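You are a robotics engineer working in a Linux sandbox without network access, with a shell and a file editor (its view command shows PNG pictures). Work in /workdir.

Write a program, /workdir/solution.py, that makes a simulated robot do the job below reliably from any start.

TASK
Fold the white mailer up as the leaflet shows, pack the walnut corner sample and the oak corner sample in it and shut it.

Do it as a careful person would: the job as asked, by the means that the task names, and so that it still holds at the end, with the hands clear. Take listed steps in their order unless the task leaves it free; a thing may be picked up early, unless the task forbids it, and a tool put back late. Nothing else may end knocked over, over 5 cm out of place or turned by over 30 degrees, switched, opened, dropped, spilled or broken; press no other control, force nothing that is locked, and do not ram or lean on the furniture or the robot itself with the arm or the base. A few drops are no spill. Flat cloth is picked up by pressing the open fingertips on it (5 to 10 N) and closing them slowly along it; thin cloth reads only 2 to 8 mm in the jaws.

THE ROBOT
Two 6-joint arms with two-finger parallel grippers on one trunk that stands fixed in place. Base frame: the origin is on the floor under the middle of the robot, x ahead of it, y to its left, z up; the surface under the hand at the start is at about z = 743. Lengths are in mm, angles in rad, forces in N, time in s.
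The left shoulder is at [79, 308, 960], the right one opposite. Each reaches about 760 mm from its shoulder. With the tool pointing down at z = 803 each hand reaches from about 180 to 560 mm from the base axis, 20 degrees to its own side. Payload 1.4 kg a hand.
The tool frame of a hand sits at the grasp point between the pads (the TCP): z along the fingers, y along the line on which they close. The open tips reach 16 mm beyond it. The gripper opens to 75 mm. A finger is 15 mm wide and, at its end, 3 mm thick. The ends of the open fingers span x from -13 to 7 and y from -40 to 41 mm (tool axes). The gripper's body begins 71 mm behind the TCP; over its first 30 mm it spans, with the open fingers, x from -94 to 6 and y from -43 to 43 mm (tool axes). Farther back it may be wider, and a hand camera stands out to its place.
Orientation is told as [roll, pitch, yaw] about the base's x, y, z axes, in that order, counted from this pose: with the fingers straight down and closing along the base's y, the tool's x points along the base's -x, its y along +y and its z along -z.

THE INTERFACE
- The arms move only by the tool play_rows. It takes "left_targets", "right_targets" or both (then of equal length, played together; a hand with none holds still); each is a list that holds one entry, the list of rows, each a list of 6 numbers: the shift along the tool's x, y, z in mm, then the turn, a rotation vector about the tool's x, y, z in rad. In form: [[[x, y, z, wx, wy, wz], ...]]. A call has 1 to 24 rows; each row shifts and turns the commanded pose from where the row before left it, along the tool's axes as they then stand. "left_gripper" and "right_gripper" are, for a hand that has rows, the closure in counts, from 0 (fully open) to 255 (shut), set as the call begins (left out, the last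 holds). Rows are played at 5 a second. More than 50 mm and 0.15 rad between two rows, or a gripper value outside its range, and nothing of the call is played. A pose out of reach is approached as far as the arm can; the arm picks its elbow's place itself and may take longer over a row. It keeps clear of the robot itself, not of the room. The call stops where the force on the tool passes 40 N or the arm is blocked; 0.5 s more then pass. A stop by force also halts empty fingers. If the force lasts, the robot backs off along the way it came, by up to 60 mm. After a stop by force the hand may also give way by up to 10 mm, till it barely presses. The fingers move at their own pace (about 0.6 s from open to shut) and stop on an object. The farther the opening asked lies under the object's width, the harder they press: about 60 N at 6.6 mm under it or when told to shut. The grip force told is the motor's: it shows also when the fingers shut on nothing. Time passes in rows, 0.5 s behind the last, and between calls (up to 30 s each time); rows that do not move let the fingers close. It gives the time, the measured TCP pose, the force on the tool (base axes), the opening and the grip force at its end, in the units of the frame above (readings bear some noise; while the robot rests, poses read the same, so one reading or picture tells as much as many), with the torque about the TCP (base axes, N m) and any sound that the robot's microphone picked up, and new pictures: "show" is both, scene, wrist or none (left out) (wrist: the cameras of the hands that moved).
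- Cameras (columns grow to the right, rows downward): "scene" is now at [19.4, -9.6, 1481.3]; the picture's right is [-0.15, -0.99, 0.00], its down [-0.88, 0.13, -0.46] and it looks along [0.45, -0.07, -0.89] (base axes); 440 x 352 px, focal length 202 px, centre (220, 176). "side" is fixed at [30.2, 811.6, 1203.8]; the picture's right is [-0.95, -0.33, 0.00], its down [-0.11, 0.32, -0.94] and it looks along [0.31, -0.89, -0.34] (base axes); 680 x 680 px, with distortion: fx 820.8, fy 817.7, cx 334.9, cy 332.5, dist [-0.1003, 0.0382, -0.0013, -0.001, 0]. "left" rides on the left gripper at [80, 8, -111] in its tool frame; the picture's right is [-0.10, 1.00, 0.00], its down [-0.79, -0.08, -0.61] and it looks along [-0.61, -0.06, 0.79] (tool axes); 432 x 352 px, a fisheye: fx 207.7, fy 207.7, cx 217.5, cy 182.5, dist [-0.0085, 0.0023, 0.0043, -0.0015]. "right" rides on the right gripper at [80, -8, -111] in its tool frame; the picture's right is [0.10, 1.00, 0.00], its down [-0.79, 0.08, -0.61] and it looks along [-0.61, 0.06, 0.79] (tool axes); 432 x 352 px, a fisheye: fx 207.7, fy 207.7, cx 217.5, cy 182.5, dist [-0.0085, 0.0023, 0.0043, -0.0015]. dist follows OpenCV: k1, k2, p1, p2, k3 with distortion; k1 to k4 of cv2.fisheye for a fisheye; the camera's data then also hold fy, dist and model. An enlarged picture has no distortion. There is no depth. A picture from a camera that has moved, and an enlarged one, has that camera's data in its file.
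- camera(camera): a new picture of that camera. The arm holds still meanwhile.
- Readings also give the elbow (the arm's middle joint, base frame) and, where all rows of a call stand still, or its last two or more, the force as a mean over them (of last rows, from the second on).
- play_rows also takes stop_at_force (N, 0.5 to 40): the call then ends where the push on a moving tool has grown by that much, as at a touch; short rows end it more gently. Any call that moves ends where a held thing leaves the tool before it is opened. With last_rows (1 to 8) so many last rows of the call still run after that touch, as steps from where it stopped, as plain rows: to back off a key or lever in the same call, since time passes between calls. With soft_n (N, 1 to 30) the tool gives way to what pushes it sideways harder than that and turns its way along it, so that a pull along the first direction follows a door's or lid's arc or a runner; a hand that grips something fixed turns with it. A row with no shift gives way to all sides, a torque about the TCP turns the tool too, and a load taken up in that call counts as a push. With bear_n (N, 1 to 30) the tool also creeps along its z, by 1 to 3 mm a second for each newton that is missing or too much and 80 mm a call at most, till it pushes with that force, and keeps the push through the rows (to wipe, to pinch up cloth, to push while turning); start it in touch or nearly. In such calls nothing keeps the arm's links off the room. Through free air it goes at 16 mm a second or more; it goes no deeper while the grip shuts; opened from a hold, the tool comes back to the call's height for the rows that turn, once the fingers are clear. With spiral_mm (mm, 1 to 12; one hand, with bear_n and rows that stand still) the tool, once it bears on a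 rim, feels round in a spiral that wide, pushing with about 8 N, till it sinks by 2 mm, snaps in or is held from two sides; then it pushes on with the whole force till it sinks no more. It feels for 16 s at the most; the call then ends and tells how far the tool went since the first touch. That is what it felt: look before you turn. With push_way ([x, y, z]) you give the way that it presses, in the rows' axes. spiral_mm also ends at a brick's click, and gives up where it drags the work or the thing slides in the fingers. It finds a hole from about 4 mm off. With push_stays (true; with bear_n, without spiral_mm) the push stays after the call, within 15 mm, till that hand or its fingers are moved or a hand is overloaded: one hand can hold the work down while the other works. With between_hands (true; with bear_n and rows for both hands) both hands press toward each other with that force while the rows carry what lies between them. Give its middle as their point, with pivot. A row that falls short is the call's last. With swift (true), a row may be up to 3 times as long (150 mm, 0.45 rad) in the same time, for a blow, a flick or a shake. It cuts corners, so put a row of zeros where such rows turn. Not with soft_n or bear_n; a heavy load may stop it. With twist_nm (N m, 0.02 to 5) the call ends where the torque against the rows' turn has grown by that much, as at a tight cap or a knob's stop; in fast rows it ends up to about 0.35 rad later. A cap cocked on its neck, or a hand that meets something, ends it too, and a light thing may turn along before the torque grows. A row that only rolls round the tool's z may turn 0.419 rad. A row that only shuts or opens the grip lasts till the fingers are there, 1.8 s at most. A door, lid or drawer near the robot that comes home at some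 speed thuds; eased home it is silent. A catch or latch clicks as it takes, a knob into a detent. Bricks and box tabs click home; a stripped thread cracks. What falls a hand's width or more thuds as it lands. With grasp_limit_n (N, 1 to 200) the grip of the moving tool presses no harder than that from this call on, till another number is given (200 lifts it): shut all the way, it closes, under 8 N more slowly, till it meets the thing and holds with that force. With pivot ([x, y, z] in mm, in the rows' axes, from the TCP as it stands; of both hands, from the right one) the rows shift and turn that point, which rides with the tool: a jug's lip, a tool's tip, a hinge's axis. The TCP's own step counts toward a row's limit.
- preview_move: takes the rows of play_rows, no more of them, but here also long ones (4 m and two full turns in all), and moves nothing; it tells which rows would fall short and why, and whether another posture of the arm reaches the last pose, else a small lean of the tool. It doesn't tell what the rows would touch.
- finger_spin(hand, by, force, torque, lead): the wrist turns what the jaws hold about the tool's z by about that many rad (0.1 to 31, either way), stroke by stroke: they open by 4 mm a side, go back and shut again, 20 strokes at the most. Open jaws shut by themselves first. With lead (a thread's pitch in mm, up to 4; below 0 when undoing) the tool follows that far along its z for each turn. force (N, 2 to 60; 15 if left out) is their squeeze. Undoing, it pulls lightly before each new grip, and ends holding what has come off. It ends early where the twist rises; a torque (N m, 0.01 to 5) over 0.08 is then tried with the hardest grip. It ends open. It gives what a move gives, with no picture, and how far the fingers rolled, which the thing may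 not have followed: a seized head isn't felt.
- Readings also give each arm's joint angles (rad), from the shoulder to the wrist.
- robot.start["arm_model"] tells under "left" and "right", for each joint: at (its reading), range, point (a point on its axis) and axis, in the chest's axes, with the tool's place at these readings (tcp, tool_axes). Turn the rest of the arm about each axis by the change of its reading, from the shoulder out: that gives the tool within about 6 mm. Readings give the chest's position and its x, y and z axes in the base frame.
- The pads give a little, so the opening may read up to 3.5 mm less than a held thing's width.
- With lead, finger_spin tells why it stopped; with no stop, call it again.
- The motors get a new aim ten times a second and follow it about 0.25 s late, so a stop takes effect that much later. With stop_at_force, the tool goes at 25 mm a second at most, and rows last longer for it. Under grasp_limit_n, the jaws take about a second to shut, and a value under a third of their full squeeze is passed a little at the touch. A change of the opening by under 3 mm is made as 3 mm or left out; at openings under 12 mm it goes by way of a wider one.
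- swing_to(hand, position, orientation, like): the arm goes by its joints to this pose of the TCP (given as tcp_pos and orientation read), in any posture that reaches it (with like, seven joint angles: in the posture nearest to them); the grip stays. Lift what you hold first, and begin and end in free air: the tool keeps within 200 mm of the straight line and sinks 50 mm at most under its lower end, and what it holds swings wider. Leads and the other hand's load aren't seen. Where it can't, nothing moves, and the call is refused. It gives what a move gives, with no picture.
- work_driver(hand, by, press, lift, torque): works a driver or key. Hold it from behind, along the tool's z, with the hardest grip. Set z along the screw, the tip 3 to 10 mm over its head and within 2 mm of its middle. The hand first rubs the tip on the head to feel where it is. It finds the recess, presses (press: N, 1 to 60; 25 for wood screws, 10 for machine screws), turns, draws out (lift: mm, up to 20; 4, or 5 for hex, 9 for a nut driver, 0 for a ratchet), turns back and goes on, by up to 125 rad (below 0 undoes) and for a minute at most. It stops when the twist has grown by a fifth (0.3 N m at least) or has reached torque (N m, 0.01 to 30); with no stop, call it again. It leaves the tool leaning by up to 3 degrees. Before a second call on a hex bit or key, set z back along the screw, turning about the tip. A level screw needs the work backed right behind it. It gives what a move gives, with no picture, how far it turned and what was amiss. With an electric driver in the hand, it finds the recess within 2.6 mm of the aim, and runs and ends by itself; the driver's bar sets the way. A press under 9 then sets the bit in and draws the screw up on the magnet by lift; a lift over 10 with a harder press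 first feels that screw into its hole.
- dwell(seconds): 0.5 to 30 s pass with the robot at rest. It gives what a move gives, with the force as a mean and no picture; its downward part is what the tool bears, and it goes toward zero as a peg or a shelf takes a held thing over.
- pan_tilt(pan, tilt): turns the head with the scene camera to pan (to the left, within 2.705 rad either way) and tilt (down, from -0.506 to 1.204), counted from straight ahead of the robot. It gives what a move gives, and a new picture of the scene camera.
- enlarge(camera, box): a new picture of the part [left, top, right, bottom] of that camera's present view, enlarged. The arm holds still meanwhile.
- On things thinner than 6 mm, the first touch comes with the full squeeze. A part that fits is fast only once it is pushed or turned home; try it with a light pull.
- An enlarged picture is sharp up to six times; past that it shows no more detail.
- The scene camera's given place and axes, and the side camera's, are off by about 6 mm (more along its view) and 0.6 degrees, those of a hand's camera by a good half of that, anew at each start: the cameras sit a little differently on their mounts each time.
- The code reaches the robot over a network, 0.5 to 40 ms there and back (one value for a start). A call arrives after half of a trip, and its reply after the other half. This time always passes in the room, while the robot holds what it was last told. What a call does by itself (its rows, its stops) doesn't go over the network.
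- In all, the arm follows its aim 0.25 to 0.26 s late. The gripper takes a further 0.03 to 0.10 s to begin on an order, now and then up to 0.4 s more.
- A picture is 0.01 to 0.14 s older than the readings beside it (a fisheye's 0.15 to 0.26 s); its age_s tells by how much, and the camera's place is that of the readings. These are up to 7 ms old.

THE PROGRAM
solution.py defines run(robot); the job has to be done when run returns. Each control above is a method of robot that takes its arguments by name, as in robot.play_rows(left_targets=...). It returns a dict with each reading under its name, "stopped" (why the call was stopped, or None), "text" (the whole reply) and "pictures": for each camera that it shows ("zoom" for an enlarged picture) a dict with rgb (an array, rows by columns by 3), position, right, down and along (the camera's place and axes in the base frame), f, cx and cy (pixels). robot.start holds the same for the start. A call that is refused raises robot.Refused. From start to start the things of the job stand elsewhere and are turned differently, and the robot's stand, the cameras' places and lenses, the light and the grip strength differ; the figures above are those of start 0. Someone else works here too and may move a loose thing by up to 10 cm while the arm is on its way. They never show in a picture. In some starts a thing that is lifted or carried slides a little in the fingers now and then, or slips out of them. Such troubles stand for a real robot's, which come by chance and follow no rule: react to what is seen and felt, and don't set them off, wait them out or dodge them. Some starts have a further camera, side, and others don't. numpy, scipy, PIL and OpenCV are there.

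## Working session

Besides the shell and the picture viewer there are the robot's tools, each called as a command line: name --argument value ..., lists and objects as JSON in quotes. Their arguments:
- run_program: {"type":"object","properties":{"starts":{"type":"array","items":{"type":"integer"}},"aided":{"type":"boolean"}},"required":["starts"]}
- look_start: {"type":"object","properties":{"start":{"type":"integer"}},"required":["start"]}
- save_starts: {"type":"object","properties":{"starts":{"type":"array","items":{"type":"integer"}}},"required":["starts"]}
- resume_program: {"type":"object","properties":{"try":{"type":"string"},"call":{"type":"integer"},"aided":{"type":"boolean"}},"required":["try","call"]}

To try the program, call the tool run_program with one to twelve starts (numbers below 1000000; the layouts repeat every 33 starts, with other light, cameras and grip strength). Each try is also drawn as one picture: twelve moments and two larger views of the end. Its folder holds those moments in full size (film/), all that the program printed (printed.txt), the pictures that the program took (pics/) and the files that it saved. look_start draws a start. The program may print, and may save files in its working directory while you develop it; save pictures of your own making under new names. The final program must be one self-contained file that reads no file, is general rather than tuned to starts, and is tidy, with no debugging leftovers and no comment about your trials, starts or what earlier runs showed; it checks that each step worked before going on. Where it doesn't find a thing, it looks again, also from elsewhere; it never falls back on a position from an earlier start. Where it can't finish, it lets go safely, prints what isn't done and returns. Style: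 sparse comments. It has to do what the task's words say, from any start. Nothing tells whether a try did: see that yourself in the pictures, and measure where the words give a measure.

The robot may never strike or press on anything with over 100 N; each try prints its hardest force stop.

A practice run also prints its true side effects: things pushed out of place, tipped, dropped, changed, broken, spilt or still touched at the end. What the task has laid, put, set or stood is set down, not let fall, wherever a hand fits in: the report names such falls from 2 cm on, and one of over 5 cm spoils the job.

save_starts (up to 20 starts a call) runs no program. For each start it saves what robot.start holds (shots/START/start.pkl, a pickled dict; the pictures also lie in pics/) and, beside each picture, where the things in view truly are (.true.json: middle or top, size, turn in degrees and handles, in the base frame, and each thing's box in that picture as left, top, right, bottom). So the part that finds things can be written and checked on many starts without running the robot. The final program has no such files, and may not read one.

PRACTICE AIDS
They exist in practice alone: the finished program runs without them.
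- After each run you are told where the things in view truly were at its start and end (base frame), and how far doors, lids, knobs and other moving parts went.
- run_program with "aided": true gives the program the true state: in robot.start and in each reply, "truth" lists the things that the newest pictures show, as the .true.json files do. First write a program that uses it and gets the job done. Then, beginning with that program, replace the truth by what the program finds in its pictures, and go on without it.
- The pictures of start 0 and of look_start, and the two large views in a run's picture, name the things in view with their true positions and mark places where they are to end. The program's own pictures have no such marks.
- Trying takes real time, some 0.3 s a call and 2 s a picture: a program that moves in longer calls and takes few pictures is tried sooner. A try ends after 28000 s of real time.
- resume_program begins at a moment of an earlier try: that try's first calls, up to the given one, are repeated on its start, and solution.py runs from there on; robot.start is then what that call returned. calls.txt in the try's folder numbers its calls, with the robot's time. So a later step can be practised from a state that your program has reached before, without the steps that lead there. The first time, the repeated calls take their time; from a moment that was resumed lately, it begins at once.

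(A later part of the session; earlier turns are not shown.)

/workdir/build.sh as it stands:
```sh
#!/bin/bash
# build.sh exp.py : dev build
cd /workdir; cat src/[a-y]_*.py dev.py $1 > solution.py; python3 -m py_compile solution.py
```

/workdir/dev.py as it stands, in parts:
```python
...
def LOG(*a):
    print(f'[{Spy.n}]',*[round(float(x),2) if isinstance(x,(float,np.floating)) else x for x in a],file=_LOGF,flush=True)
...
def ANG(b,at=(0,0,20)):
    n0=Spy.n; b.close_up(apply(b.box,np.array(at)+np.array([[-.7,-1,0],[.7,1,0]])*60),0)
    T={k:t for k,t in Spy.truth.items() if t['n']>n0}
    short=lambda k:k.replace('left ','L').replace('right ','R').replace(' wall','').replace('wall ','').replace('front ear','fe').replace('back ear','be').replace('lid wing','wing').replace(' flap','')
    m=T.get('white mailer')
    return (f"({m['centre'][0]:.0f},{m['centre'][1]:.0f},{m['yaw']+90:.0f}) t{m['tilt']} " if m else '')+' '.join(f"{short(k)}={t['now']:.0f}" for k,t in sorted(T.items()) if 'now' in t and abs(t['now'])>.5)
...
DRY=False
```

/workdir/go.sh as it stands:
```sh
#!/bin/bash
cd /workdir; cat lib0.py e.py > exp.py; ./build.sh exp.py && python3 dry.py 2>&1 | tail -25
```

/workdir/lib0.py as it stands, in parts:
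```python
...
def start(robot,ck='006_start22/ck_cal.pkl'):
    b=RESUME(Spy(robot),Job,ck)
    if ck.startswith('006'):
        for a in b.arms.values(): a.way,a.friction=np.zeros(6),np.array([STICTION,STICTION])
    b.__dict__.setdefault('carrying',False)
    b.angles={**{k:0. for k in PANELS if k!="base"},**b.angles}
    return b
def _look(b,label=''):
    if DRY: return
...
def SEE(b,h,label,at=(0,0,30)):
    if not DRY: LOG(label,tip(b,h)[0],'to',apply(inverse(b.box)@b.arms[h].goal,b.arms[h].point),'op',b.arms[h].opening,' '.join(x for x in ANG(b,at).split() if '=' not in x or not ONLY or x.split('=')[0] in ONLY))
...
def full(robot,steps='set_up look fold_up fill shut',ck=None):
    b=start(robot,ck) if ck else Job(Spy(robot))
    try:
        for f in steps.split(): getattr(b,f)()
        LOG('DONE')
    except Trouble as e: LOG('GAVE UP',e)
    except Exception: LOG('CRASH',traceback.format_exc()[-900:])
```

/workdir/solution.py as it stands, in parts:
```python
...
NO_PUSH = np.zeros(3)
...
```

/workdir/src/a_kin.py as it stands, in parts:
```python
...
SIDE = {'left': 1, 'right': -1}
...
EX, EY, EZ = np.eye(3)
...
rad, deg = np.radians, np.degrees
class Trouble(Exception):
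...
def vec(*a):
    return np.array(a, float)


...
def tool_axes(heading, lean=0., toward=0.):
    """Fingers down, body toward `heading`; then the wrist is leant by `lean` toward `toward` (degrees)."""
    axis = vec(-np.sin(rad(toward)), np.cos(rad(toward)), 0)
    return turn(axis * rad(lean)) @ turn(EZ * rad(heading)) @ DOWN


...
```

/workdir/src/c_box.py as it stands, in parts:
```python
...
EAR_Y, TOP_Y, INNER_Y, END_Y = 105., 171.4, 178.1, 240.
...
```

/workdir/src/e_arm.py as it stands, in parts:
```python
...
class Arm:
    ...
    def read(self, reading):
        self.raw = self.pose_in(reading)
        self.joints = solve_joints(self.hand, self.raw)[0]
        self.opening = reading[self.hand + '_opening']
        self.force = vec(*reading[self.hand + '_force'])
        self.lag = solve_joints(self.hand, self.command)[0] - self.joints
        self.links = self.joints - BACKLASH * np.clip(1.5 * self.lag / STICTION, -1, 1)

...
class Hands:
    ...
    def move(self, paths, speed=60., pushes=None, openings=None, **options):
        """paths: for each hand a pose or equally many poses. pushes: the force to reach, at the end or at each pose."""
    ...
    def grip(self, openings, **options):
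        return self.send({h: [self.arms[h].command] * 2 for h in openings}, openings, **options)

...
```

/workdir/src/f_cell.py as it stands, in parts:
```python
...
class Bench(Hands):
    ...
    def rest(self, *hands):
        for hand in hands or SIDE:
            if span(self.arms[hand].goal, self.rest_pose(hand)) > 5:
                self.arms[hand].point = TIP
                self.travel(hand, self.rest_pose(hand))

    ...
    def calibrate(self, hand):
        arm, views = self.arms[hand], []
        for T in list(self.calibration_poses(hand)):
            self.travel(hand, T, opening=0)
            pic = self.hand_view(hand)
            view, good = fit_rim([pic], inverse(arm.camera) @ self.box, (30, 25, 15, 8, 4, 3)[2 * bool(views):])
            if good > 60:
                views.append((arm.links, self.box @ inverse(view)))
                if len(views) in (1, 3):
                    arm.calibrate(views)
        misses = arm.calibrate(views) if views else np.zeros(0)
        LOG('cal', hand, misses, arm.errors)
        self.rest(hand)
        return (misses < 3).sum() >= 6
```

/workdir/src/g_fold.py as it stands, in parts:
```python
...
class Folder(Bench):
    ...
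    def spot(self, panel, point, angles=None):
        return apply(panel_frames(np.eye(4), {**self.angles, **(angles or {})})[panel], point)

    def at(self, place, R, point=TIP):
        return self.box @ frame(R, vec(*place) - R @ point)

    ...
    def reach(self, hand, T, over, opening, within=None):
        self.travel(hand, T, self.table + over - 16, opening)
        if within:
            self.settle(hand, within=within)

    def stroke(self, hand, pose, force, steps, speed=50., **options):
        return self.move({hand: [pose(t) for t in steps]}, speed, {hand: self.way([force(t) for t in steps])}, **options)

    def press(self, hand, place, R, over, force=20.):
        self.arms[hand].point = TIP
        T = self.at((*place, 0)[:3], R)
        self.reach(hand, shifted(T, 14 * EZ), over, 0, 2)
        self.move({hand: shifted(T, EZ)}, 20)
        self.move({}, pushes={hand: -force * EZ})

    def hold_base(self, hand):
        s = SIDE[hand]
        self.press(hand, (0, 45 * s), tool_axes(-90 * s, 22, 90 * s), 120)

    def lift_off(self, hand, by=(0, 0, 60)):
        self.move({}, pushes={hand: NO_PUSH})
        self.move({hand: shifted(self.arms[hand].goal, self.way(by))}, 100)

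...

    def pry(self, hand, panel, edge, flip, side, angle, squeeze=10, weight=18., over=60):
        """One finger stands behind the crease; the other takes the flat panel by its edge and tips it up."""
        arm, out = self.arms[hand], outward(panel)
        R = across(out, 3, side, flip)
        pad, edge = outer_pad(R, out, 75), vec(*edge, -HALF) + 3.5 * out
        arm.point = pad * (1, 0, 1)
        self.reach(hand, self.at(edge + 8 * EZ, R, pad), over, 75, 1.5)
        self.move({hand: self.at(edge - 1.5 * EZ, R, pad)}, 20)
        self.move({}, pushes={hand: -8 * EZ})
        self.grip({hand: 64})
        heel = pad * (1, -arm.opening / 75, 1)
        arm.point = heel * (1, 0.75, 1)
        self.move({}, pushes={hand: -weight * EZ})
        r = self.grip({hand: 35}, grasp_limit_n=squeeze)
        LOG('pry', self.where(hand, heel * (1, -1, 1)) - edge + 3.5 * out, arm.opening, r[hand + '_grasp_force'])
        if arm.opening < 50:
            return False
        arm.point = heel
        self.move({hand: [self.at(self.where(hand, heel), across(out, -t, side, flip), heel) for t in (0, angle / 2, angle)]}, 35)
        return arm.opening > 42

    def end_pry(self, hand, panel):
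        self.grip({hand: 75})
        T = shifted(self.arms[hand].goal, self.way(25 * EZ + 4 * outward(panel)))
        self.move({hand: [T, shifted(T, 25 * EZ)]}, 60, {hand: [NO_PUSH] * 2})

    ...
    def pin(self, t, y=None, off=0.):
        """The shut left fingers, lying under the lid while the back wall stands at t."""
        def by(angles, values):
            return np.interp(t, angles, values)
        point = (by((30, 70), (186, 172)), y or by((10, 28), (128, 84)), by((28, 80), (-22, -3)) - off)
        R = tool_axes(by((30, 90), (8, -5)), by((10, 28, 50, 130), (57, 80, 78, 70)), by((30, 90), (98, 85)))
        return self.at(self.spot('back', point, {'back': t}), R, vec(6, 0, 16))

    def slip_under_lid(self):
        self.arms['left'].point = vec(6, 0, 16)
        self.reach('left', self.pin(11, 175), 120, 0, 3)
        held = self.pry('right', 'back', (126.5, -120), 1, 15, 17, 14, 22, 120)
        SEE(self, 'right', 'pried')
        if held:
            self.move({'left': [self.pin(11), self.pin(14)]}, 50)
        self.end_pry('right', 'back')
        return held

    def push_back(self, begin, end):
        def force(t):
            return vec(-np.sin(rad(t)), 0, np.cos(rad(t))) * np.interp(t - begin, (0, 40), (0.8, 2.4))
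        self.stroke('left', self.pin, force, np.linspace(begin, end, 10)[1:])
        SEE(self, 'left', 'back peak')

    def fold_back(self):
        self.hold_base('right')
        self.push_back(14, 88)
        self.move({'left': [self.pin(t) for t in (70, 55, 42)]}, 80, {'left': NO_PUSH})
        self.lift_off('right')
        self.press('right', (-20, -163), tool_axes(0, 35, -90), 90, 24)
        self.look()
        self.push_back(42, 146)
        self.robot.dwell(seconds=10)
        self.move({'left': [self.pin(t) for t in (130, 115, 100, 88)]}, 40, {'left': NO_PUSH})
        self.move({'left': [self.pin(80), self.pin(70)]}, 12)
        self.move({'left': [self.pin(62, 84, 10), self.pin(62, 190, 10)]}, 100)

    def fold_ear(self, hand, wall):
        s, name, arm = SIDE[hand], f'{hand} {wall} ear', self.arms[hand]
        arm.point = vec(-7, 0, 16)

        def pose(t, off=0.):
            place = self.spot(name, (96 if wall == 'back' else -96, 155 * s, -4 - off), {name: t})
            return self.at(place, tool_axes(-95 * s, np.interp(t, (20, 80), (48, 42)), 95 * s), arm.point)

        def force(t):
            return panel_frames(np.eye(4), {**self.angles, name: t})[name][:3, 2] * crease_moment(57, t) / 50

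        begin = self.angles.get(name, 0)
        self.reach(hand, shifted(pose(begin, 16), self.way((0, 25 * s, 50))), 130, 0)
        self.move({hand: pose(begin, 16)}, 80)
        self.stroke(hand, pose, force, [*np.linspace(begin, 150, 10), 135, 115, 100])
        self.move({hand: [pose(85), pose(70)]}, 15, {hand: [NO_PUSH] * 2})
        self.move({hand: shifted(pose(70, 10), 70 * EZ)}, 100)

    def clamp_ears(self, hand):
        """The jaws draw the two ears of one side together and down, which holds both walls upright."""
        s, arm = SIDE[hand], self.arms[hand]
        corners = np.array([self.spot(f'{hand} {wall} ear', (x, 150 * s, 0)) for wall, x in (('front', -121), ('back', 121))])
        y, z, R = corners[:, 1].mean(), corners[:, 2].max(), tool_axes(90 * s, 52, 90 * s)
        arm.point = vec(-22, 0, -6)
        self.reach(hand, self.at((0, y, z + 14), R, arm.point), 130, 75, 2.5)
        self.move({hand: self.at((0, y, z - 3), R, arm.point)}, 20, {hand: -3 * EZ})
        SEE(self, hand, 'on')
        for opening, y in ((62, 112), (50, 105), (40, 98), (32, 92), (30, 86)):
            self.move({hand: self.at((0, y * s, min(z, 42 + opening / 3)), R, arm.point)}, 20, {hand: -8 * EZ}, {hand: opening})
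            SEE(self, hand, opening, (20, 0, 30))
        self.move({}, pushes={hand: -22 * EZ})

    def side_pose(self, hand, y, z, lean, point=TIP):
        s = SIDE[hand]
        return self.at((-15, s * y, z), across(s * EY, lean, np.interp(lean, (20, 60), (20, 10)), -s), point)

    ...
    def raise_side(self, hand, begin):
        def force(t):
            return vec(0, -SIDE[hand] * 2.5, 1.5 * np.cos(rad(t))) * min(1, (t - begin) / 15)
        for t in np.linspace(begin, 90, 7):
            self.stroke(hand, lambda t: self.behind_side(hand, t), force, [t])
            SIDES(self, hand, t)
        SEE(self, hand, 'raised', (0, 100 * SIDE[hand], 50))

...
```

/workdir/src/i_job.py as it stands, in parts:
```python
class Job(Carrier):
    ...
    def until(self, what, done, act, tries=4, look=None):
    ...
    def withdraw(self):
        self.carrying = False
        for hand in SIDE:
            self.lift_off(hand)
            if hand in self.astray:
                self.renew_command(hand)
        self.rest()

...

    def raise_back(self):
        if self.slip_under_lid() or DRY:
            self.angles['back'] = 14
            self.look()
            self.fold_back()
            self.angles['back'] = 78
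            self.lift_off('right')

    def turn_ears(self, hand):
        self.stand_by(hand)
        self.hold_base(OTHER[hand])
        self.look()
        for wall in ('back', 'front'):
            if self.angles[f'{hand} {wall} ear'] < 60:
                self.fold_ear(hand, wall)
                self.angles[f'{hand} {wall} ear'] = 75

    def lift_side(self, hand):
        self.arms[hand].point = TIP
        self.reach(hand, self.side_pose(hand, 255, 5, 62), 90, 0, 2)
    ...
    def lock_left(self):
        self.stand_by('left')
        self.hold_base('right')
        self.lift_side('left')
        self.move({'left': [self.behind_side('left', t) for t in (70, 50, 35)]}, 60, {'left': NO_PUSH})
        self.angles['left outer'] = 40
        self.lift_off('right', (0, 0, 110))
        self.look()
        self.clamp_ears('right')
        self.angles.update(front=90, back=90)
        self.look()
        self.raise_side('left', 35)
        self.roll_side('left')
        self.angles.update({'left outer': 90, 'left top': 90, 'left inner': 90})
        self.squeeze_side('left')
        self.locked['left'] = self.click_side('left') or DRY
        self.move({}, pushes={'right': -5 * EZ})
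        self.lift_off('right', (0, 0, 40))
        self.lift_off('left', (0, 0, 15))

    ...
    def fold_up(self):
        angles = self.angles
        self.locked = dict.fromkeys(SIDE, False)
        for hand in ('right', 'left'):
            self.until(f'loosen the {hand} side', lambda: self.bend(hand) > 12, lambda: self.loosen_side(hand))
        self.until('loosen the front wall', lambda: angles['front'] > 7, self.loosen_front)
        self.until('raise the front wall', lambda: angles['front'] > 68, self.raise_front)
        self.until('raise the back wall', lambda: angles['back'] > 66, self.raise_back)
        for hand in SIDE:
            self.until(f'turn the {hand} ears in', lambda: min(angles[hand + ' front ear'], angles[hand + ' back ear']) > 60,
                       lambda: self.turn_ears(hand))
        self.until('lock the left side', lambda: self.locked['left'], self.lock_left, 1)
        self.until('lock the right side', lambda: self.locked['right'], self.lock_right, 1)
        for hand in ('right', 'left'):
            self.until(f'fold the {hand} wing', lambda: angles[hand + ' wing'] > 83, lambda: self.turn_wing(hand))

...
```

```bash
cd /workdir && python3 - <<'E'
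import re
p='src/g_fold.py'; s=open(p).read()
a=s.index("    def slip_under_lid(self):"); b=s.index("    def fold_ear(self")
s=s[:a]+'''    def slip_under_lid(self):
        """The right hand tips back wall and lid up by an ear, so that the left fingers get under them."""
        self.arms['left'].point = vec(6, 0, 16)
        self.reach('left', self.pin(11, 175), 120, 0, 3)
        flat = self.angles['back'] < 11
        held = not flat or self.pry('right', 'back', (126.5, -120), 1, 15, 17, 11, 24, 120, 57)
        SEE(self, 'right', 'pried')
        if held:
            self.move({'left': [self.pin(11, 135), self.pin(16, 128)]}, 50)
            SEE(self, 'left', 'under')
            if flat:
                self.grip({'right': 75})
            self.move({'left': [self.pin(21, 108), self.pin(26)]}, 50)
            SEE(self, 'left', 'taken')
        if flat:
            self.end_pry('right', 'back')
        return held

    def reach_under_lid(self):
        t = self.angles['back']
        self.arms['left'].point = vec(6, 0, 16)
        self.reach('left', self.pin(t, 190, 8), 0, 0, 3)
        self.move({'left': [self.pin(t, 84, 8), self.pin(t)]}, 60)

    def push_back(self, end):
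        begin = self.angles['back']

        def force(t):
            return vec(-np.sin(rad(t)), 0, np.cos(rad(t))) * np.interp(t - begin, (0, 30), (1, 2.4))
        self.stroke('left', self.pin, force, np.linspace(begin, end, 10)[1:])
        SEE(self, 'left', 'back peak')

    def loosen_back(self):
        self.hold_base('right')
        self.push_back(88)
        self.move({'left': [self.pin(t) for t in (70, 55, 42)]}, 80, {'left': NO_PUSH})
        self.lift_off('right')

    def fold_back(self):
        self.push_back(146)
        self.robot.dwell(seconds=10)
        self.move({'left': [self.pin(t) for t in (130, 115, 100, 88)]}, 40, {'left': NO_PUSH})
        self.move({'left': [self.pin(80), self.pin(70)]}, 12)
        self.move({'left': [self.pin(62, 84, 10), self.pin(62, 190, 10)]}, 100)

'''+s[b:]
s=s.replace("squeeze=10, weight=18., over=60):","squeeze=10, weight=18., over=60, least=50):").replace("        if arm.opening < 50:\n            return False","        if arm.opening < least:\n            return False")
a=s.index("    def clamp_ears(self"); b=s.index("    def side_pose(self")
s=s[:a]+'''    def ear_jaws(self, hand, y, z):
        self.arms[hand].point = vec(-22, 0, -6)
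        return self.at((0, y * SIDE[hand], z), tool_axes(90 * SIDE[hand], 52, 90 * SIDE[hand]), self.arms[hand].point)

    def straddle_ears(self, hand):
        s = SIDE[hand]
        corners = np.array([self.spot(f'{hand} {wall} ear', (x, 150 * s, 0)) for wall, x in (('front', -121), ('back', 121))])
        y, z = s * corners[:, 1].mean(), corners[:, 2].max()
        self.reach(hand, self.ear_jaws(hand, y, z + 14), 130, 75, 2.5)
        self.move({hand: self.ear_jaws(hand, y, z - 3)}, 20, {hand: -3 * EZ})
        SEE(self, hand, 'on')

    def clamp_ears(self, hand, *openings):
        """The jaws draw the two ears of one side together and down, which holds both walls upright."""
        for opening in openings:
            T = self.ear_jaws(hand, np.interp(opening, (30, 32, 62), (86, 92, 112)), 42 + opening / 3)
            self.move({hand: T}, 20, {hand: -8 * EZ}, {hand: opening})
            SEE(self, hand, opening, (20, 0, 30))

'''+s[b:]
open(p,'w').write(s)
p='src/i_job.py'; s=open(p).read()
a=s.index("    def raise_back(self):"); b=s.index("    def turn_ears(self")
s=s[:a]+'''    def raise_back(self):
        if self.angles['back'] > 28:
            self.reach_under_lid()
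        elif self.slip_under_lid() or DRY:
            self.angles['back'] = 26
            self.look()
            if self.angles['back'] < 15:
                raise Trouble('the lid fell back')
            self.loosen_back()
            self.angles['back'] = 42
        else:
            return
        self.press('right', (-20, -163), tool_axes(0, 35, -90), 90, 24)
        self.look()
        self.fold_back()
        self.angles['back'] = 78
        self.lift_off('right')

'''+s[b:]
s=s.replace('''        self.clamp_ears('right')
        self.angles.update(front=90, back=90)
        self.look()
        self.raise_side('left', 35)
''','''        self.straddle_ears('right')
        self.clamp_ears('right', 62, 50, 42)
        self.angles.update(front=84, back=82)
        self.look()
        self.raise_side('left', 35)
        self.clamp_ears('right', 36, 32, 30)
        self.move({}, pushes={'right': -22 * EZ})
        self.angles.update({'front': 90, 'back': 90, 'left outer': 90})
        self.look()
''')
s=s.replace("self.until('raise the back wall', lambda: angles['back'] > 66, self.raise_back)","self.until('raise the back wall', lambda: angles['back'] > 66, self.raise_back, 8)")
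open(p,'w').write(s)
p='src/f_cell.py'; s=open(p).read(); s=s.replace("(misses < 3).sum() >= 6","(misses < 3.5).sum() >= 6"); open(p,'w').write(s)
p='lib0.py'; s=open(p).read()
s=s.replace("    b.__dict__.setdefault('carrying',False)\n","""    b.__dict__.setdefault('carrying',False)
    for a in b.arms.values():
        if len(a.errors)==18: a.errors=np.r_[a.errors,-UNDOING@a.errors[9:12],0]
""")
open(p,'w').write(s)
E
./go.sh; cat sum.sh
```

```text
CROWDED left 816.9880907917424 ['lock_right', 'press', 'reach']
CROWDED left 272.7264178765206 ['back_lid', 'press', 'reach']
CROWDED right 602.4435152052879 ['back_lid', 'press', 'reach']
dry ok
#!/bin/bash
# sum.sh RUN : compact logs
cd /workdir; for D in runs/$1_*; do echo "== $D"; grep -vE "${X:-sample \[|\] cal |RELAXED}" $D/log.txt | sed -E 's/ +/ /g; s/\[ /[/g' | cut -c1-${W:-170} | tail -${N:-25}; done
```

run_program --starts '[0,1,3,5]' --aided true

```text
start 0: the program ran to its end; ended at 811 s after 514 calls; force stops 1, the hardest at 49 N; side effects: none; picture: runs/098_start0/film.png
truly, at the start (base frame, mm): white mailer middle [316.0, -66.0, 754.0], turned -81.0 degrees; walnut corner sample middle [552.0, 163.0, 762.0], turned -167.0 degrees; white mailer inside top [320.0, -66.0, 755.0], turned -81.0 degrees; oak corner sample middle [503.0, -417.0, 762.0], turned 8.0 degrees; white mailer right outer wall middle [338.0, -205.0, 754.0], turned to 0.0 degrees (shut 90.0, open 0.0); white mailer right wall top middle [343.0, -239.0, 754.0], turned to -0.0 degrees (shut 90.0, open 0.0); white mailer right inner wall middle [348.0, -273.0, 754.0], turned to -0.0 degrees (shut 90.0, open 0.0); white mailer right front ear middle [241.0, -214.0, 754.0], turned to -0.0 degrees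 (shut 90.0, open 0.0); white mailer right back ear middle [433.0, -185.0, 754.0], turned to 0.0 degrees (shut 90.0, open 0.0); packing work board middle [445.0, -148.0, 748.0], turned -81.0 degrees; white mailer front wall middle [220.0, -81.0, 754.0], turned to 0.0 degrees (shut 90.0, open 0.0); white mailer back wall middle [413.0, -51.0, 754.0], turned to 0.0 degrees (shut 90.0, open 0.0); shirt mount middle [265.0, 592.0, 751.0], turned -84.0 degrees; white mailer right lid wing middle [529.0, -156.0, 754.0], turned to 0.0 degrees (shut 90.0, open 0.0); white mailer lid middle [509.0, -37.0, 754.0], turned to -0.0 degrees (shut 90.0, open 0.0); white mailer left inner wall middle [285.0, 140.0, 754.0], turned to -0.0 degrees (shut 90.0, open 0.0)
truly, at the end (base frame, mm): white mailer middle [266.0, -40.0, 761.0], turned -85.0 degrees; walnut corner sample middle [539.0, 335.0, 762.0], turned -150.0 degrees; white mailer inside top [270.0, -39.0, 762.0], turned -85.0 degrees; oak corner sample middle [465.0, -477.0, 762.0], turned 2.0 degrees; shirt mount middle [265.0, 592.0, 751.0], turned -84.0 degrees; white mailer left inner wall middle [249.0, 168.0, 767.0], turned to 13.0 degrees (shut 90.0, open 0.0); white mailer right inner wall middle [285.0, -247.0, 768.0], turned to 13.0 degrees (shut 90.0, open 0.0); white mailer left wall top middle [251.0, 135.0, 761.0], turned to -1.4 degrees (shut 90.0, open 0.0); white mailer right wall top middle [281.0, -214.0, 761.0], turned to 0.4 degrees (shut 90.0, open 0.0); white mailer left front ear middle [187.0, 89.0, 798.0], turned to 1.2 degrees (shut 90.0, open 0.0); white mailer right front ear middle [210.0, -180.0, 798.0], turned to 1.2 degrees (shut 90.0, open 0.0); white mailer left outer wall middle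 [254.0, 100.0, 761.0], turned to 0.0 degrees (shut 90.0, open 0.0); white mailer left back ear middle [351.0, 103.0, 754.0], turned to -0.1 degrees (shut 90.0, open 0.0); white mailer right outer wall middle [278.0, -179.0, 761.0], turned to 0.1 degrees (shut 90.0, open 0.0); white mailer right back ear middle [374.0, -166.0, 754.0], turned to 1.0 degrees (shut 90.0, open 0.0); white mailer left lid wing middle [451.0, 97.0, 759.0], turned to 13.5 degrees (shut 90.0, open 0.0)
truly, parts that move: white mailer right outer wall turns from 90 (shut) to 0 (open) degrees: 0 at the start, -0.1 to 1.9 on the way, 0.1 at the end; white mailer right wall top turns from 90 (shut) to 0 (open) degrees: -0 at the start, -0 to 8.2 on the way, 0.4 at the end; white mailer right inner wall turns from 90 (shut) to 0 (open) degrees: -0 at the start, -0 to 38.1 on the way, 13 at the end; white mailer right front ear turns from 90 (shut) to 0 (open) degrees: -0 at the start, -0.3 to 1.2 on the way, 1.2 at the end; white mailer right back ear turns from 90 (shut) to 0 (open) degrees: 0 at the start, -0.1 to 12.3 on the way, 1 at the end; white mailer front wall turns from 90 (shut) to 0 (open) degrees: 0 at the start, 0 to 134.3 on the way, 78.6 at the end; white mailer back wall turns from 90 (shut) to 0 (open) degrees: 0 at the start, 0 to 22.9 on the way, 6.1 at the end; white mailer right lid wing turns from 90 (shut) to 0 (open) degrees: 0 at the start, 0 to 1.3 on the way, 0.9 at the end

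start 1: the program ran to its end; ended at 708 s after 460 calls; force stops 0; side effects: none; picture: runs/098_start1/film.png
truly, at the start (base frame, mm): white mailer middle [389.0, 83.0, 760.0], turned -73.0 degrees; walnut corner sample middle [482.0, 456.0, 768.0], turned 146.0 degrees; white mailer inside top [393.0, 84.0, 761.0], turned -73.0 degrees; oak corner sample middle [506.0, -196.0, 768.0], turned 76.0 degrees; shirt mount middle [212.0, 703.0, 757.0], turned -76.0 degrees; white mailer left inner wall middle [329.0, 283.0, 760.0], turned to -0.0 degrees (shut 90.0, open 0.0); white mailer left wall top middle [339.0, 250.0, 760.0], turned to -0.0 degrees (shut 90.0, open 0.0); white mailer left outer wall middle [349.0, 217.0, 760.0], turned to 0.0 degrees (shut 90.0, open 0.0); white mailer left front ear middle [258.0, 184.0, 760.0], turned to -0.0 degrees (shut 90.0, open 0.0); white mailer left back ear middle [443.0, 239.0, 760.0], turned to 0.0 degrees (shut 90.0, open 0.0); white mailer right inner wall middle [449.0, -118.0, 760.0], turned to -0.0 degrees (shut 90.0, open 0.0); white mailer right front ear middle [335.0, -74.0, 760.0], turned to -0.0 degrees (shut 90.0, open 0.0); white mailer right wall top middle [439.0, -85.0, 760.0], turned to -0.0 degrees (shut 90.0, open 0.0)
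truly, at the end (base frame, mm): white mailer middle [323.0, 107.0, 761.0], turned -72.0 degrees; walnut corner sample middle [487.0, 455.0, 768.0], turned 148.0 degrees; white mailer inside top [327.0, 109.0, 763.0], turned -72.0 degrees; oak corner sample middle [537.0, -323.0, 768.0], turned 61.0 degrees; white mailer right back ear middle [456.0, 9.0, 762.0], turned to 3.6 degrees (shut 90.0, open 0.0); white mailer left lid wing middle [473.0, 282.0, 765.0], turned to 12.6 degrees (shut 90.0, open 0.0); packing work board middle [528.0, 20.0, 754.0], turned -73.0 degrees; white mailer left back ear middle [374.0, 265.0, 760.0], turned to 0.1 degrees (shut 90.0, open 0.0); white mailer right outer wall middle [366.0, -26.0, 761.0], turned to 0.4 degrees (shut 90.0, open 0.0); white mailer right lid wing middle [546.0, 52.0, 760.0], turned to 0.1 degrees (shut 90.0, open 0.0); white mailer right wall top middle [376.0, -59.0, 762.0], turned to 0.6 degrees (shut 90.0, open 0.0); white mailer back wall middle [416.0, 137.0, 760.0], turned to 1.1 degrees (shut 90.0, open 0.0); white mailer right inner wall middle [386.0, -91.0, 771.0], turned to 15.4 degrees (shut 90.0, open 0.0); white mailer lid middle [508.0, 167.0, 760.0], turned to 0.0 degrees (shut 90.0, open 0.0); white mailer right front ear middle [291.0, -44.0, 791.0], turned to -0.0 degrees (shut 90.0, open 0.0); white mailer left wall top middle [269.0, 274.0, 762.0], turned to -1.2 degrees (shut 90.0, open 0.0)
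truly, parts that move: white mailer left inner wall turns from 90 (shut) to 0 (open) degrees: -0 at the start, -0 to 42.1 on the way, 13.1 at the end; white mailer left wall top turns from 90 (shut) to 0 (open) degrees: -0 at the start, -1.6 to 5.6 on the way, -1.2 at the end; white mailer left outer wall turns from 90 (shut) to 0 (open) degrees: 0 at the start, -2.5 to 0.6 on the way, 0.6 at the end; white mailer left front ear turns from 90 (shut) to 0 (open) degrees: -0 at the start, -0.1 to -0 on the way, -0.1 at the end; white mailer left back ear turns from 90 (shut) to 0 (open) degrees: 0 at the start, 0 to 0.1 on the way, 0.1 at the end; white mailer right inner wall turns from 90 (shut) to 0 (open) degrees: -0 at the start, -0 to 41.2 on the way, 15.4 at the end; white mailer right front ear turns from 90 (shut) to 0 (open) degrees: -0 at the start, -0 to -0 on the way, -0 at the end; white mailer right wall top turns from 90 (shut) to 0 (open) degrees: -0 at the start, -0.5 to 1.2 on the way, 0.6 at the end

start 3: the program ran to its end; ended at 746 s after 472 calls; force stops 0; side effects: none; picture: runs/098_start3/film.png
truly, at the start (base frame, mm): white mailer middle [444.0, -123.0, 746.0], turned -95.0 degrees; walnut corner sample middle [709.0, 222.0, 754.0], turned -22.0 degrees; white mailer inside top [448.0, -124.0, 747.0], turned -95.0 degrees; oak corner sample middle [451.0, -505.0, 754.0], turned -139.0 degrees; white mailer right front ear middle [336.0, -249.0, 746.0], turned to -0.0 degrees (shut 90.0, open 0.0); white mailer front wall middle [347.0, -115.0, 746.0], turned to 0.0 degrees (shut 90.0, open 0.0); white mailer right outer wall middle [431.0, -263.0, 746.0], turned to 0.0 degrees (shut 90.0, open 0.0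); white mailer right wall top middle [428.0, -298.0, 746.0], turned to -0.0 degrees (shut 90.0, open 0.0); white mailer right inner wall middle [425.0, -332.0, 746.0], turned to -0.0 degrees (shut 90.0, open 0.0); white mailer right back ear middle [528.0, -266.0, 746.0], turned to 0.0 degrees (shut 90.0, open 0.0); white mailer back wall middle [542.0, -132.0, 746.0], turned to 0.0 degrees (shut 90.0, open 0.0); packing work board middle [550.0, -233.0, 740.0], turned -95.0 degrees; white mailer left front ear middle [360.0, 20.0, 746.0], turned to -0.0 degrees (shut 90.0, open 0.0); shirt mount middle [562.0, 532.0, 743.0], turned -101.0 degrees; white mailer left outer wall middle [457.0, 16.0, 746.0], turned to 0.0 degrees (shut 90.0, open 0.0); white mailer left wall top middle [460.0, 51.0, 746.0], turned to -0.0 degrees (shut 90.0, open 0.0)
truly, at the end (base frame, mm): white mailer middle [313.0, -50.0, 755.0], turned -67.0 degrees; walnut corner sample middle [312.0, -422.0, 754.0], turned 0.0 degrees; white mailer inside top [317.0, -49.0, 756.0], turned -67.0 degrees; oak corner sample middle [451.0, -505.0, 754.0], turned -139.0 degrees; white mailer left inner wall middle [234.0, 142.0, 762.0], turned to 13.4 degrees (shut 90.0, open 0.0); white mailer left wall top middle [246.0, 111.0, 755.0], turned to -1.3 degrees (shut 90.0, open 0.0); white mailer left back ear middle [350.0, 111.0, 746.0], turned to 0.3 degrees (shut 90.0, open 0.0); white mailer left outer wall middle [259.0, 79.0, 755.0], turned to -0.0 degrees (shut 90.0, open 0.0); white mailer left front ear middle [198.0, 48.0, 795.0], turned to -1.1 degrees (shut 90.0, open 0.0); white mailer left lid wing middle [447.0, 135.0, 752.0], turned to 13.8 degrees (shut 90.0, open 0.0); white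 mailer right front ear middle [302.0, -201.0, 794.0], turned to -0.9 degrees (shut 90.0, open 0.0); white mailer right inner wall middle [394.0, -242.0, 764.0], turned to 16.5 degrees (shut 90.0, open 0.0); shirt mount middle [562.0, 532.0, 743.0], turned -101.0 degrees; white mailer right wall top middle [380.0, -212.0, 755.0], turned to 0.5 degrees (shut 90.0, open 0.0); white mailer right outer wall middle [366.0, -180.0, 755.0], turned to 0.1 degrees (shut 90.0, open 0.0)
truly, parts that move: white mailer right front ear turns from 90 (shut) to 0 (open) degrees: -0 at the start, -4.8 to 0.1 on the way, -0.9 at the end; white mailer front wall turns from 90 (shut) to 0 (open) degrees: 0 at the start, 0 to 137.1 on the way, 79.1 at the end; white mailer right outer wall turns from 90 (shut) to 0 (open) degrees: 0 at the start, -0.1 to 2 on the way, 0.1 at the end; white mailer right wall top turns from 90 (shut) to 0 (open) degrees: -0 at the start, -0.4 to 0.9 on the way, 0.5 at the end; white mailer right inner wall turns from 90 (shut) to 0 (open) degrees: -0 at the start, -0.1 to 44.3 on the way, 16.5 at the end; white mailer right back ear turns from 90 (shut) to 0 (open) degrees: 0 at the start, 0 to 13.8 on the way, 1 at the end; white mailer back wall turns from 90 (shut) to 0 (open) degrees: 0 at the start, 0 to 24.8 on the way, 7.7 at the end; white mailer left front ear turns from 90 (shut) to 0 (open) degrees: -0 at the start, -4.8 to -0 on the way, -1.1 at the end

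start 5: the program ran to its end; ended at 399 s after 266 calls; force stops 0; side effects: none; picture: runs/098_start5/film.png
truly, at the start (base frame, mm): white mailer middle [391.0, 1.0, 749.0], turned -77.0 degrees; walnut corner sample middle [500.0, 333.0, 757.0], turned 121.0 degrees; white mailer inside top [395.0, 2.0, 750.0], turned -77.0 degrees; oak corner sample middle [569.0, -392.0, 757.0], turned -119.0 degrees; white mailer left front ear middle [267.0, 110.0, 749.0], turned to -0.0 degrees (shut 90.0, open 0.0); white mailer left outer wall middle [360.0, 137.0, 749.0], turned to 0.0 degrees (shut 90.0, open 0.0); white mailer left wall top middle [352.0, 171.0, 749.0], turned to -0.0 degrees (shut 90.0, open 0.0); white mailer left inner wall middle [344.0, 205.0, 749.0], turned to -0.0 degrees (shut 90.0, open 0.0); white mailer left back ear middle [455.0, 154.0, 749.0], turned to 0.0 degrees (shut 90.0, open 0.0); white mailer front wall middle [296.0, -21.0, 749.0], turned to 0.0 degrees (shut 90.0, open 0.0); white mailer back wall middle [487.0, 23.0, 749.0], turned to 0.0 degrees (shut 90.0, open 0.0); white mailer left lid wing middle [555.0, 162.0, 749.0], turned to 0.0 degrees (shut 90.0, open 0.0); white mailer right front ear middle [327.0, -152.0, 749.0], turned to -0.0 degrees (shut 90.0, open 0.0); white mailer lid middle [581.0, 45.0, 749.0], turned to -0.0 degrees (shut 90.0, open 0.0); white mailer right outer wall middle [423.0, -136.0, 749.0], turned to 0.0 degrees (shut 90.0, open 0.0); packing work board middle [526.0, -71.0, 743.0], turned -77.0 degrees
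truly, at the end (base frame, mm): white mailer middle [388.0, 23.0, 749.0], turned -86.0 degrees; walnut corner sample middle [534.0, 405.0, 757.0], turned 112.0 degrees; white mailer inside top [392.0, 23.0, 750.0], turned -86.0 degrees; oak corner sample middle [569.0, -392.0, 757.0], turned -119.0 degrees; shirt mount middle [252.0, 638.0, 746.0], turned -80.0 degrees; white mailer left inner wall middle [372.0, 231.0, 749.0], turned to 0.2 degrees (shut 90.0, open 0.0); white mailer left wall top middle [375.0, 197.0, 749.0], turned to -0.1 degrees (shut 90.0, open 0.0); white mailer right inner wall middle [405.0, -185.0, 757.0], turned to 13.5 degrees (shut 90.0, open 0.0); white mailer left front ear middle [282.0, 150.0, 749.0], turned to 0.0 degrees (shut 90.0, open 0.0); white mailer left outer wall middle [378.0, 162.0, 749.0], turned to 0.0 degrees (shut 90.0, open 0.0); white mailer right front ear middle [303.0, -119.0, 749.0], turned to 0.0 degrees (shut 90.0, open 0.0); white mailer right wall top middle [402.0, -152.0, 749.0], turned to 0.8 degrees (shut 90.0, open 0.0); white mailer right outer wall middle [399.0, -117.0, 749.0], turned to 0.0 degrees (shut 90.0, open 0.0); white mailer left back ear middle [474.0, 165.0, 749.0], turned to 0.0 degrees (shut 90.0, open 0.0)
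truly, parts that move: white mailer left front ear turns from 90 (shut) to 0 (open) degrees: -0 at the start, -0 to -0 on the way, 0 at the end; white mailer left outer wall turns from 90 (shut) to 0 (open) degrees: 0 at the start, -0.1 to 0 on the way, 0 at the end; white mailer left wall top turns from 90 (shut) to 0 (open) degrees: -0 at the start, -0.2 to -0 on the way, -0.1 at the end; white mailer left inner wall turns from 90 (shut) to 0 (open) degrees: -0 at the start, -0 to 0.2 on the way, 0.2 at the end; white mailer left back ear turns from 90 (shut) to 0 (open) degrees: 0 at the start, 0 to 0 on the way, 0 at the end; white mailer front wall turns from 90 (shut) to 0 (open) degrees: 0 at the start, 0 to 0 on the way, 0 at the end; white mailer back wall turns from 90 (shut) to 0 (open) degrees: 0 at the start, 0 to 0 on the way, -0 at the end; white mailer left lid wing turns from 90 (shut) to 0 (open) degrees: 0 at the start, 0 to 0 on the way, 0 at the end
```

```bash
cd /workdir && for s in 0 1 3 5; do echo "== $s"; grep -E "\] cal " runs/098_start$s/log.txt | cut -c1-70; sed -n '/loosen the right/,$p' runs/098_start$s/log.txt | sed -E 's/ +/ /g; s/\[ /[/g; s/(Linner|Rinner|Ltop|Rtop|front|Lfe|Rfe)=-?[0-9]+ ?//g' | cut -c1-170 | head -52; done
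```

```text
== 0
[30] cal left [0.7 1.  1.  0.7 1.  0.7 0.5 1.  1.1 1.8] [  2.4   4.4  
[51] cal right [0.6 0.7 0.8 0.9 1.3 0.9 0.6 0.7 0.7 0.8] [ -2.2  12.4 
[152] cal left [0.5 1.1 0.8 0.7 1.  1.2 0.5 1.  0.9 0.8] [  4.5   7.4 
[173] cal right [0.5 0.8 1.1 0.9 0.9 0.9 0.5 1.  0.6 0.9] [ -3.4   8.3
[176] STAGE loosen the right side
[186] pry [-0.1 -0.4 -1.9] 64.5 12.7
[192] look moved(0,0,-0) t0 
[192] STAGE loosen the left side
[203] pry [1.4 -0.6 -2.2] 64.9 12.4
[209] look moved(-0,-0,-0) t0 
[209] STAGE loosen the front wall
[218] pry [-5.8 2.5 -4.2] 61.2 9.3
[224] look moved(-1,0,-0) t0 
[224] STAGE loosen the front wall
[234] pry [-5.1 2.9 -3.2] 61.4 12.8
[240] look moved(0,0,0) t0
[240] STAGE raise the front wall
[248] look moved(0,0,0) t0
[255] 75 [-96.2 66.5 44.7] to [-84.3 62. 47.7] op 64.5 (375,-15,-3) t0 
[257] front peak [-29.4 62.7 27.5] to [-24.7 62. 27.9] op 25.7 (376,-15,-3) t0 
[266] look moved(6,3,-3) t0 
[266] STAGE raise the back wall
[266] CROWDED left 1772.97 ['raise_back', 'slip_under_lid', 'reach']
[285] pry [-1.9 2.8 -2.3] 62.7 7.7
[287] pried [57.7 -119.5 -2.7] to [60.2 -117. -0.9] op 59.8 (375,-15,-3) t0 back=17 Rbe=12 
[289] under [184.2 135.1 1.5] to [187.4 128. 11.8] op 0.0 (375,-15,-3) t0 back=17 Rbe=12 
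[292] taken [188.9 110.2 19.6] to [183.5 88.9 32.6] op 0.0 (379,-13,-5) t2 back=9 Lwing=13 lid=1 Rbe=1 Router=2
[296] look moved(-6,-6,-4) t4 back=5 Lwing=4
[296] TROUBLE the lid fell back ['raise_back:1742']
[304] look moved(-44,-2,11) t0 Lwing=1
[304] STAGE raise the back wall
[316] pry [-0.2 0.4 -2.4] 58.3 7.6
[318] pried [51.1 -120.4 -5.5] to [61.8 -119.4 -0.9] op 36.3 (324,-17,4) t2 back=2 Lwing=1 Rbe=3 
[322] look moved(-8,4,-4) t2 back=2
[322] STAGE raise the back wall
[337] pry [-1.9 -1.4 -2.4] 62.0 11.3
[339] pried [58.5 -122.8 -2.6] to [60.5 -121.1 -1. ] op 58.7 (316,-14,0) t0 back=17 Lwing=1 lid=-1 Rbe=12 
[341] under [186.2 129.5 7.5] to [187.4 128. 11.8] op 0.0 (316,-14,0) t0 back=17 Lwing=1 lid=-1 Rbe=12 
[344] taken [186.5 100.1 20. ] to [183.5 88.9 32.6] op 0.0 (320,-12,-2) t2 back=10 Lwing=19 lid=2 Rbe=1 Router=2 
[348] look moved(-6,-6,-3) t5 back=6 Lwing=11
[348] TROUBLE the lid fell back ['raise_back:1742']
[356] look moved(-30,-1,9) t3 Lwing=8
[356] STAGE raise the back wall
[370] pry [-0.5 2.5 -2.2] 62.5 9.9
[372] pried [53.9 -118.9 -2.9] to [61.2 -117.4 -0.8] op 46.2 (281,-19,6) t0 back=1 Lwing=8 lid=-1 Rbe=1 
[374] under [192. 138. 3.3] to [187.4 128. 11.8] op 0.0 (283,-17,5) t0 back=3 Lwing=11 lid=-1 Rbe=1 
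[377] taken [185.1 94.7 21.6] to [183.5 88.9 32.6] op 0.0 (286,-16,3) t2 back=9 Lwing=28 Rbe=1 Router=2 
[381] look moved(-3,-2,-4) t5 back=6 Lwing=15
[381] TROUBLE the lid fell back ['raise_back:1742']
[389] look moved(-14,2,4) t2 Lwing=11
[389] STAGE raise the back wall
[403] pry [-0.6 0.5 -2.4] 61.6 15.8
[405] pried [58.3 -121.2 -2.4] to [61.4 -118.8 -1.2] op 60.5 (264,-20,6) t0 back=20 Lwing=11 lid=-1 Rbe=6 
[407] under [186.2 130.9 5.7] to [187.4 128. 11.8] op 0.0 (264,-20,6) t0 back=20 Lwing=11 lid=-1 Rbe=7 
[410] taken [183.1 94.4 24.5] to [183.5 88.9 32.6] op 0.0 (265,-19,6) t2 back=11 Lwing=30 Rbe=1 Router=2 
[414] look moved(-5,-5,-1) t4 back=8 Lwing=16
== 1
[30] cal left [0.7 1.1 1.  1.  1.4 1.2 0.7 0.7 0.8 0.9] [ -5.   -7.   
[51] cal right [1.  0.8 1.1 3.6 1.6 1.3 1.6 2.2 0.6 1.9] [ -14.2  -10.
[123] cal left [1.3 1.6 1.  1.  1.2 0.7 0.7 0.8 0.7 0.9] [ -5.8  -6.4 
[144] cal right [1.  0.9 1.1 2.6 2.9 1.3 1.7 1.9 1.4 1.9] [ -13.1  -11
[147] STAGE loosen the right side
[158] pry [2.4 -1.9 -1.8] 62.0 11.7
[158] RELAXED right [-2. -8. 0.] ['loosen_side', 'pry_side', 'pry', 'move']
[164] look moved(-0,-0,-0) t0 
[164] STAGE loosen the left side
[174] pry [0.3 0.5 -1. ] 64.4 11.0
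[180] look moved(0,-0,-0) t0
[180] STAGE loosen the front wall
[189] pry [-4.7 6.8 -2.9] 59.4 11.2
[195] look moved(1,1,-0) t0 
[195] STAGE loosen the front wall
[205] pry [-5.2 6.4 -3.4] 61.4 9.3
[211] look moved(1,1,-0) t0
[211] STAGE raise the front wall
[219] look moved(-0,0,0) t0
[226] 75 [-93.4 68.7 42.7] to [-84.3 62. 47.7] op 64.4 (400,96,3) t0 
[228] front peak [-34.1 62.3 27.9] to [-24.7 62. 27.9] op 25.7 (401,96,3) t0 
[237] look moved(8,3,-3) t0 
[237] STAGE raise the back wall
[237] RELAXED left [-0. -7. 0.] ['raise_back', 'slip_under_lid', 'reach', 'travel']
[258] pry [3.2 -3. -2.9] 62.7 11.8
[260] pried [52.8 -123.4 -4.3] to [65.1 -122.3 -2.5] op 37.3 (400,96,3) t0 
[264] look moved(-0,-0,0) t0
[264] STAGE raise the back wall
[264] RELAXED left [-0. -7. 0.] ['raise_back', 'slip_under_lid', 'reach', 'travel']
[285] pry [-2.2 -5.2 -3.3] 61.4 6.7
[287] pried [45.2 -126.7 -4.4] to [60. -125. -2.7] op 34.3 (397,98,2) t0 
[291] look moved(-4,2,-1) t0
[291] STAGE raise the back wall
[291] RELAXED left [-0. -8. 0.] ['raise_back', 'slip_under_lid', 'reach', 'travel']
[308] pry [0.1 -0.8 -2.8] 63.7 11.0
[310] pried [51.2 -123.4 -3.5] to [61.9 -120.6 -2.3] op 41.6 (396,98,2) t0 
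[314] look moved(-1,-0,-0) t0
[314] STAGE raise the back wall
[314] RELAXED left [-0. -8. 0.] ['raise_back', 'slip_under_lid', 'reach', 'travel']
[335] pry [-0.1 -1.4 -2.9] 62.7 10.5
[337] pried [59.6 -125. -1.6] to [62.5 -120.6 -2.3] op 62.0 (394,98,1) t0 back=16 Rbe=18 
[339] under [178.5 141.6 4.5] to [187.4 128. 11.8] op 0.0 (394,98,1) t0 back=16 Rbe=18 
[342] taken [182.8 122.3 21.2] to [183.5 88.9 32.6] op 0.0 (397,100,0) t2 back=4 Lwing=14 Rbe=4 Rwing=-3 Router=2
[346] look moved(-3,-10,-3) t4 Louter=-2 back=4 Lwing=5 Rbe=4 Rwing=-3
[346] TROUBLE the lid fell back ['raise_back:1742']
[354] look moved(-52,26,16) t2 Louter=0 Lwing=1
[354] STAGE raise the back wall
[361] RELAXED right [4. -5. -0.] ['pry', 'reach', 'travel', '<genexpr>']
[373] pry [11.2 -2.6 -0.4] 35.0 5.0
[374] pried [81.7 -122.5 -2.1] to [68.6 -120. 0.2] op 35.0 (341,115,15) t2 back=2 Lwing=1 
[378] look moved(-0,0,-0) t1 back=1 Rwing=0
[378] STAGE raise the back wall
[386] RELAXED right [4. -5. -0.] ['pry', 'reach', 'travel', '<genexpr>']
[396] pry [10.2 -0.9 -0.5] 35.6 5.0
[397] pried [80.3 -121.3 -2.1] to [68.4 -120. 0.2] op 35.6 (341,115,15) t1 back=1 Lwing=1 
[401] look moved(-1,1,-0) t1
== 3
[30] cal left [1.4 1.  0.8 0.7 0.7 1.  0.5 1.2 0.9 1. ] [  2.   10.2  
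[51] cal right [0.7 0.6 1.  1.2 0.9 1.  0.7 1.  0.7 1.2] [ -2.5  11.2 
[153] cal left [1.2 1.1 1.3 0.7 1.  1.2 0.5 0.3 1.  1.3] [  5.2  15.1 
[174] cal right [0.8 1.4 1.9 1.9 1.  1.9 0.8 1.6 1.4 1.8] [ -4.    9.3
[177] STAGE loosen the right side
[186] pry [1.4 0.6 -0.8] 65.0 7.1
[192] look moved(-0,0,0) t0
[192] STAGE loosen the left side
[202] pry [-2. 0.9 -2.9] 62.2 10.6
[208] look moved(0,0,-0) t0 
[208] STAGE loosen the front wall
[217] pry [-3.4 4.4 -6.6] 64.8 14.0
[223] look moved(1,0,-0) t0 
[223] STAGE raise the front wall
[232] look moved(0,0,-0) t0
[239] 75 [-90.3 64.4 46.5] to [-84.3 62. 47.7] op 64.4 (424,-9,4) t0 
[241] front peak [-29.8 63.3 32.8] to [-24.7 62. 27.9] op 25.8 (424,-9,4) t0 
[250] look moved(1,0,-0) t0
[250] STAGE raise the back wall
[268] pry [1.1 0.2 -2.1] 62.8 7.6
[270] pried [60. -120. -1.1] to [63.6 -119.6 -1.1] op 60.2 (424,-9,4) t0 back=16 Rbe=14 
[272] under [184.9 133.1 2.4] to [187.4 128. 11.8] op 0.0 (424,-9,4) t0 back=16 Rbe=14 
[275] taken [189.7 108.5 20.3] to [183.5 88.9 32.6] op 0.0 (428,-7,2) t2 back=9 Lwing=15 lid=2 Rbe=1 Router=2
[279] look moved(-5,-5,-4) t5 back=4 Lwing=8
[279] TROUBLE the lid fell back ['raise_back:1742']
[287] look moved(-48,-3,12) t1 Lwing=5
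[287] STAGE raise the back wall
[300] pry [1.7 -0.2 -1.6] 64.7 10.6
[302] pried [58.1 -120.4 -0.6] to [63.2 -120.1 -0.5] op 63.6 (371,-17,12) t0 back=18 Lwing=5 Rbe=14 Rwing=1 
[304] under [188.7 130.2 8.8] to [187.4 128. 11.8] op 0.0 (371,-17,12) t0 back=18 Lwing=5 Rbe=14 Rwing=1 
[307] taken [188.7 98. 23.7] to [183.6 88.9 32.6] op 0.0 (371,-17,12) t2 back=9 Lwing=28 lid=2 Rbe=1 Rwing=1 Router=2 
[311] look moved(-8,-9,-1) t5 back=6 Lwing=15
[311] TROUBLE the lid fell back ['raise_back:1742']
[319] look moved(-23,0,9) t3 Lwing=12
[319] STAGE raise the back wall
[334] pry [8.3 -0.7 0.7] 37.6 7.0
[335] pried [78.8 -121.2 -0.4] to [68.6 -120. 0.2] op 37.6 (343,-31,20) t3 back=3 Lbe=1 Lwing=12 Rwing=1 Router=1
[339] look moved(0,0,0) t3 back=3
[339] STAGE raise the back wall
[352] pry [1.1 -0.7 -1.3] 64.1 14.7
[354] pried [47.3 -121.1 -3.1] to [62.4 -121.3 -0.1] op 34.9 (343,-31,20) t0 back=1 Lbe=1 Lwing=12 lid=-1 Rbe=1 Rwing=1
[358] look moved(-1,0,-0) t1
[358] STAGE raise the back wall
[371] pry [1.1 0.2 -1. ] 63.8 10.3
[373] pried [54.2 -119.8 -1.1] to [62.2 -119.5 0.1] op 50.8 (342,-31,20) t0 back=2 Lbe=1 Lwing=12 lid=-1 Rwing=1
[375] under [188.7 133. 2.7] to [187.4 128. 11.8] op 0.0 (342,-30,20) t0 back=2 Lbe=1 Lwing=16 lid=-1 Rwing=1
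[378] taken [183.2 95.3 22.1] to [183.6 88.9 32.6] op 0.0 (344,-30,19) t2 back=9 Lbe=1 Lwing=29 Rbe=1 Rwing=1 Router=2
[382] look moved(-4,-2,-3) t5 back=6 Lwing=16
[382] TROUBLE the lid fell back ['raise_back:1742']
[390] look moved(-11,1,5) t3 Lwing=13
[390] STAGE raise the back wall
[403] pry [-0.6 -0.3 -1.2] 60.4 13.6
[405] pried [51.4 -120.8 -2.5] to [62.2 -120.4 0. ] op 37.4 (326,-37,22) t0 back=1 Lbe=1 Lwing=13 lid=-1 Rbe=1 
[409] look moved(-3,-0,-0) t1 back=2
[409] STAGE raise the back wall
[422] pry [0.9 1.9 -1.2] 63.2 10.7
== 5
[30] cal left [0.5 1.  0.9 0.3 1.3 1.4 0.4 1.9 0.9 0.9] [ -0.3  -2.8  
[51] cal right [0.6 1.1 1.1 0.9 1.1 0.9 1.  0.8 0.9 1.3] [ -1.2  -2.  
[156] cal left [2.2 1.5 1.9 1.9 1.9 1.2 1.4 0.5 2.3 1.6] [ -0.6  -3.4 
[177] cal right [1.  0.6 0.6 0.7 1.1 0.4 0.6 0.8 0.6 1.1] [ -3.2  -0.2
[180] STAGE loosen the right side
[191] pry [1.5 -0.9 -2.6] 64.3 12.6
[197] look moved(-0,-0,0) t0 
[197] STAGE loosen the left side
[210] pry [1.5 17. -4.3] 35.8 3.4
[215] look moved(0,0,-0) t0 
[215] STAGE loosen the left side
[227] pry [0.5 16.9 -4.2] 35.8 7.9
[232] look moved(-0,0,-0) t0 
[232] STAGE loosen the left side
[244] pry [-2.4 17.2 -4.2] 37.8 11.7
[249] look moved(-0,1,-0) t0 
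[249] STAGE loosen the left side
[261] pry [-0.4 15.2 -3.9] 38.7 6.4
[266] look moved(-0,1,-0) t0 
[266] GAVE UP could not loosen the left side
```

```bash
cd /workdir && cat > e.py <<'E'
def run(robot):
    if DRY: return full(robot,'fold_up shut','006_start22/ck_cal.pkl')
    b=start(robot,'098_start5/ck_197.pkl')
    for name,args in (('left inner',((-10, END_Y), -1, 0)),('front',((-129.7, 50), 1, 20)),('left wing',((205,151.3),-1,22))):
        for sq,w in ((10,18),(10,26),(7,24),(5,24),(3,24),(7,16),(14,22)):
            try:
                held=b.pry(L,name,*args,12,sq,w)
                LOG(name,sq,w,b.arms[L].opening,b.arms[L].force.round(),ANG(b,(*args[0],0)))
                b.end_pry(L,name)
            except Trouble as e: LOG(e); b.withdraw()
        b.rest(L); b.look()
E
./go.sh
```

```text
CROWDED left 816.9880907917424 ['lock_right', 'press', 'reach']
CROWDED left 272.7264178765206 ['back_lid', 'press', 'reach']
CROWDED right 602.4435152052879 ['back_lid', 'press', 'reach']
dry ok
```

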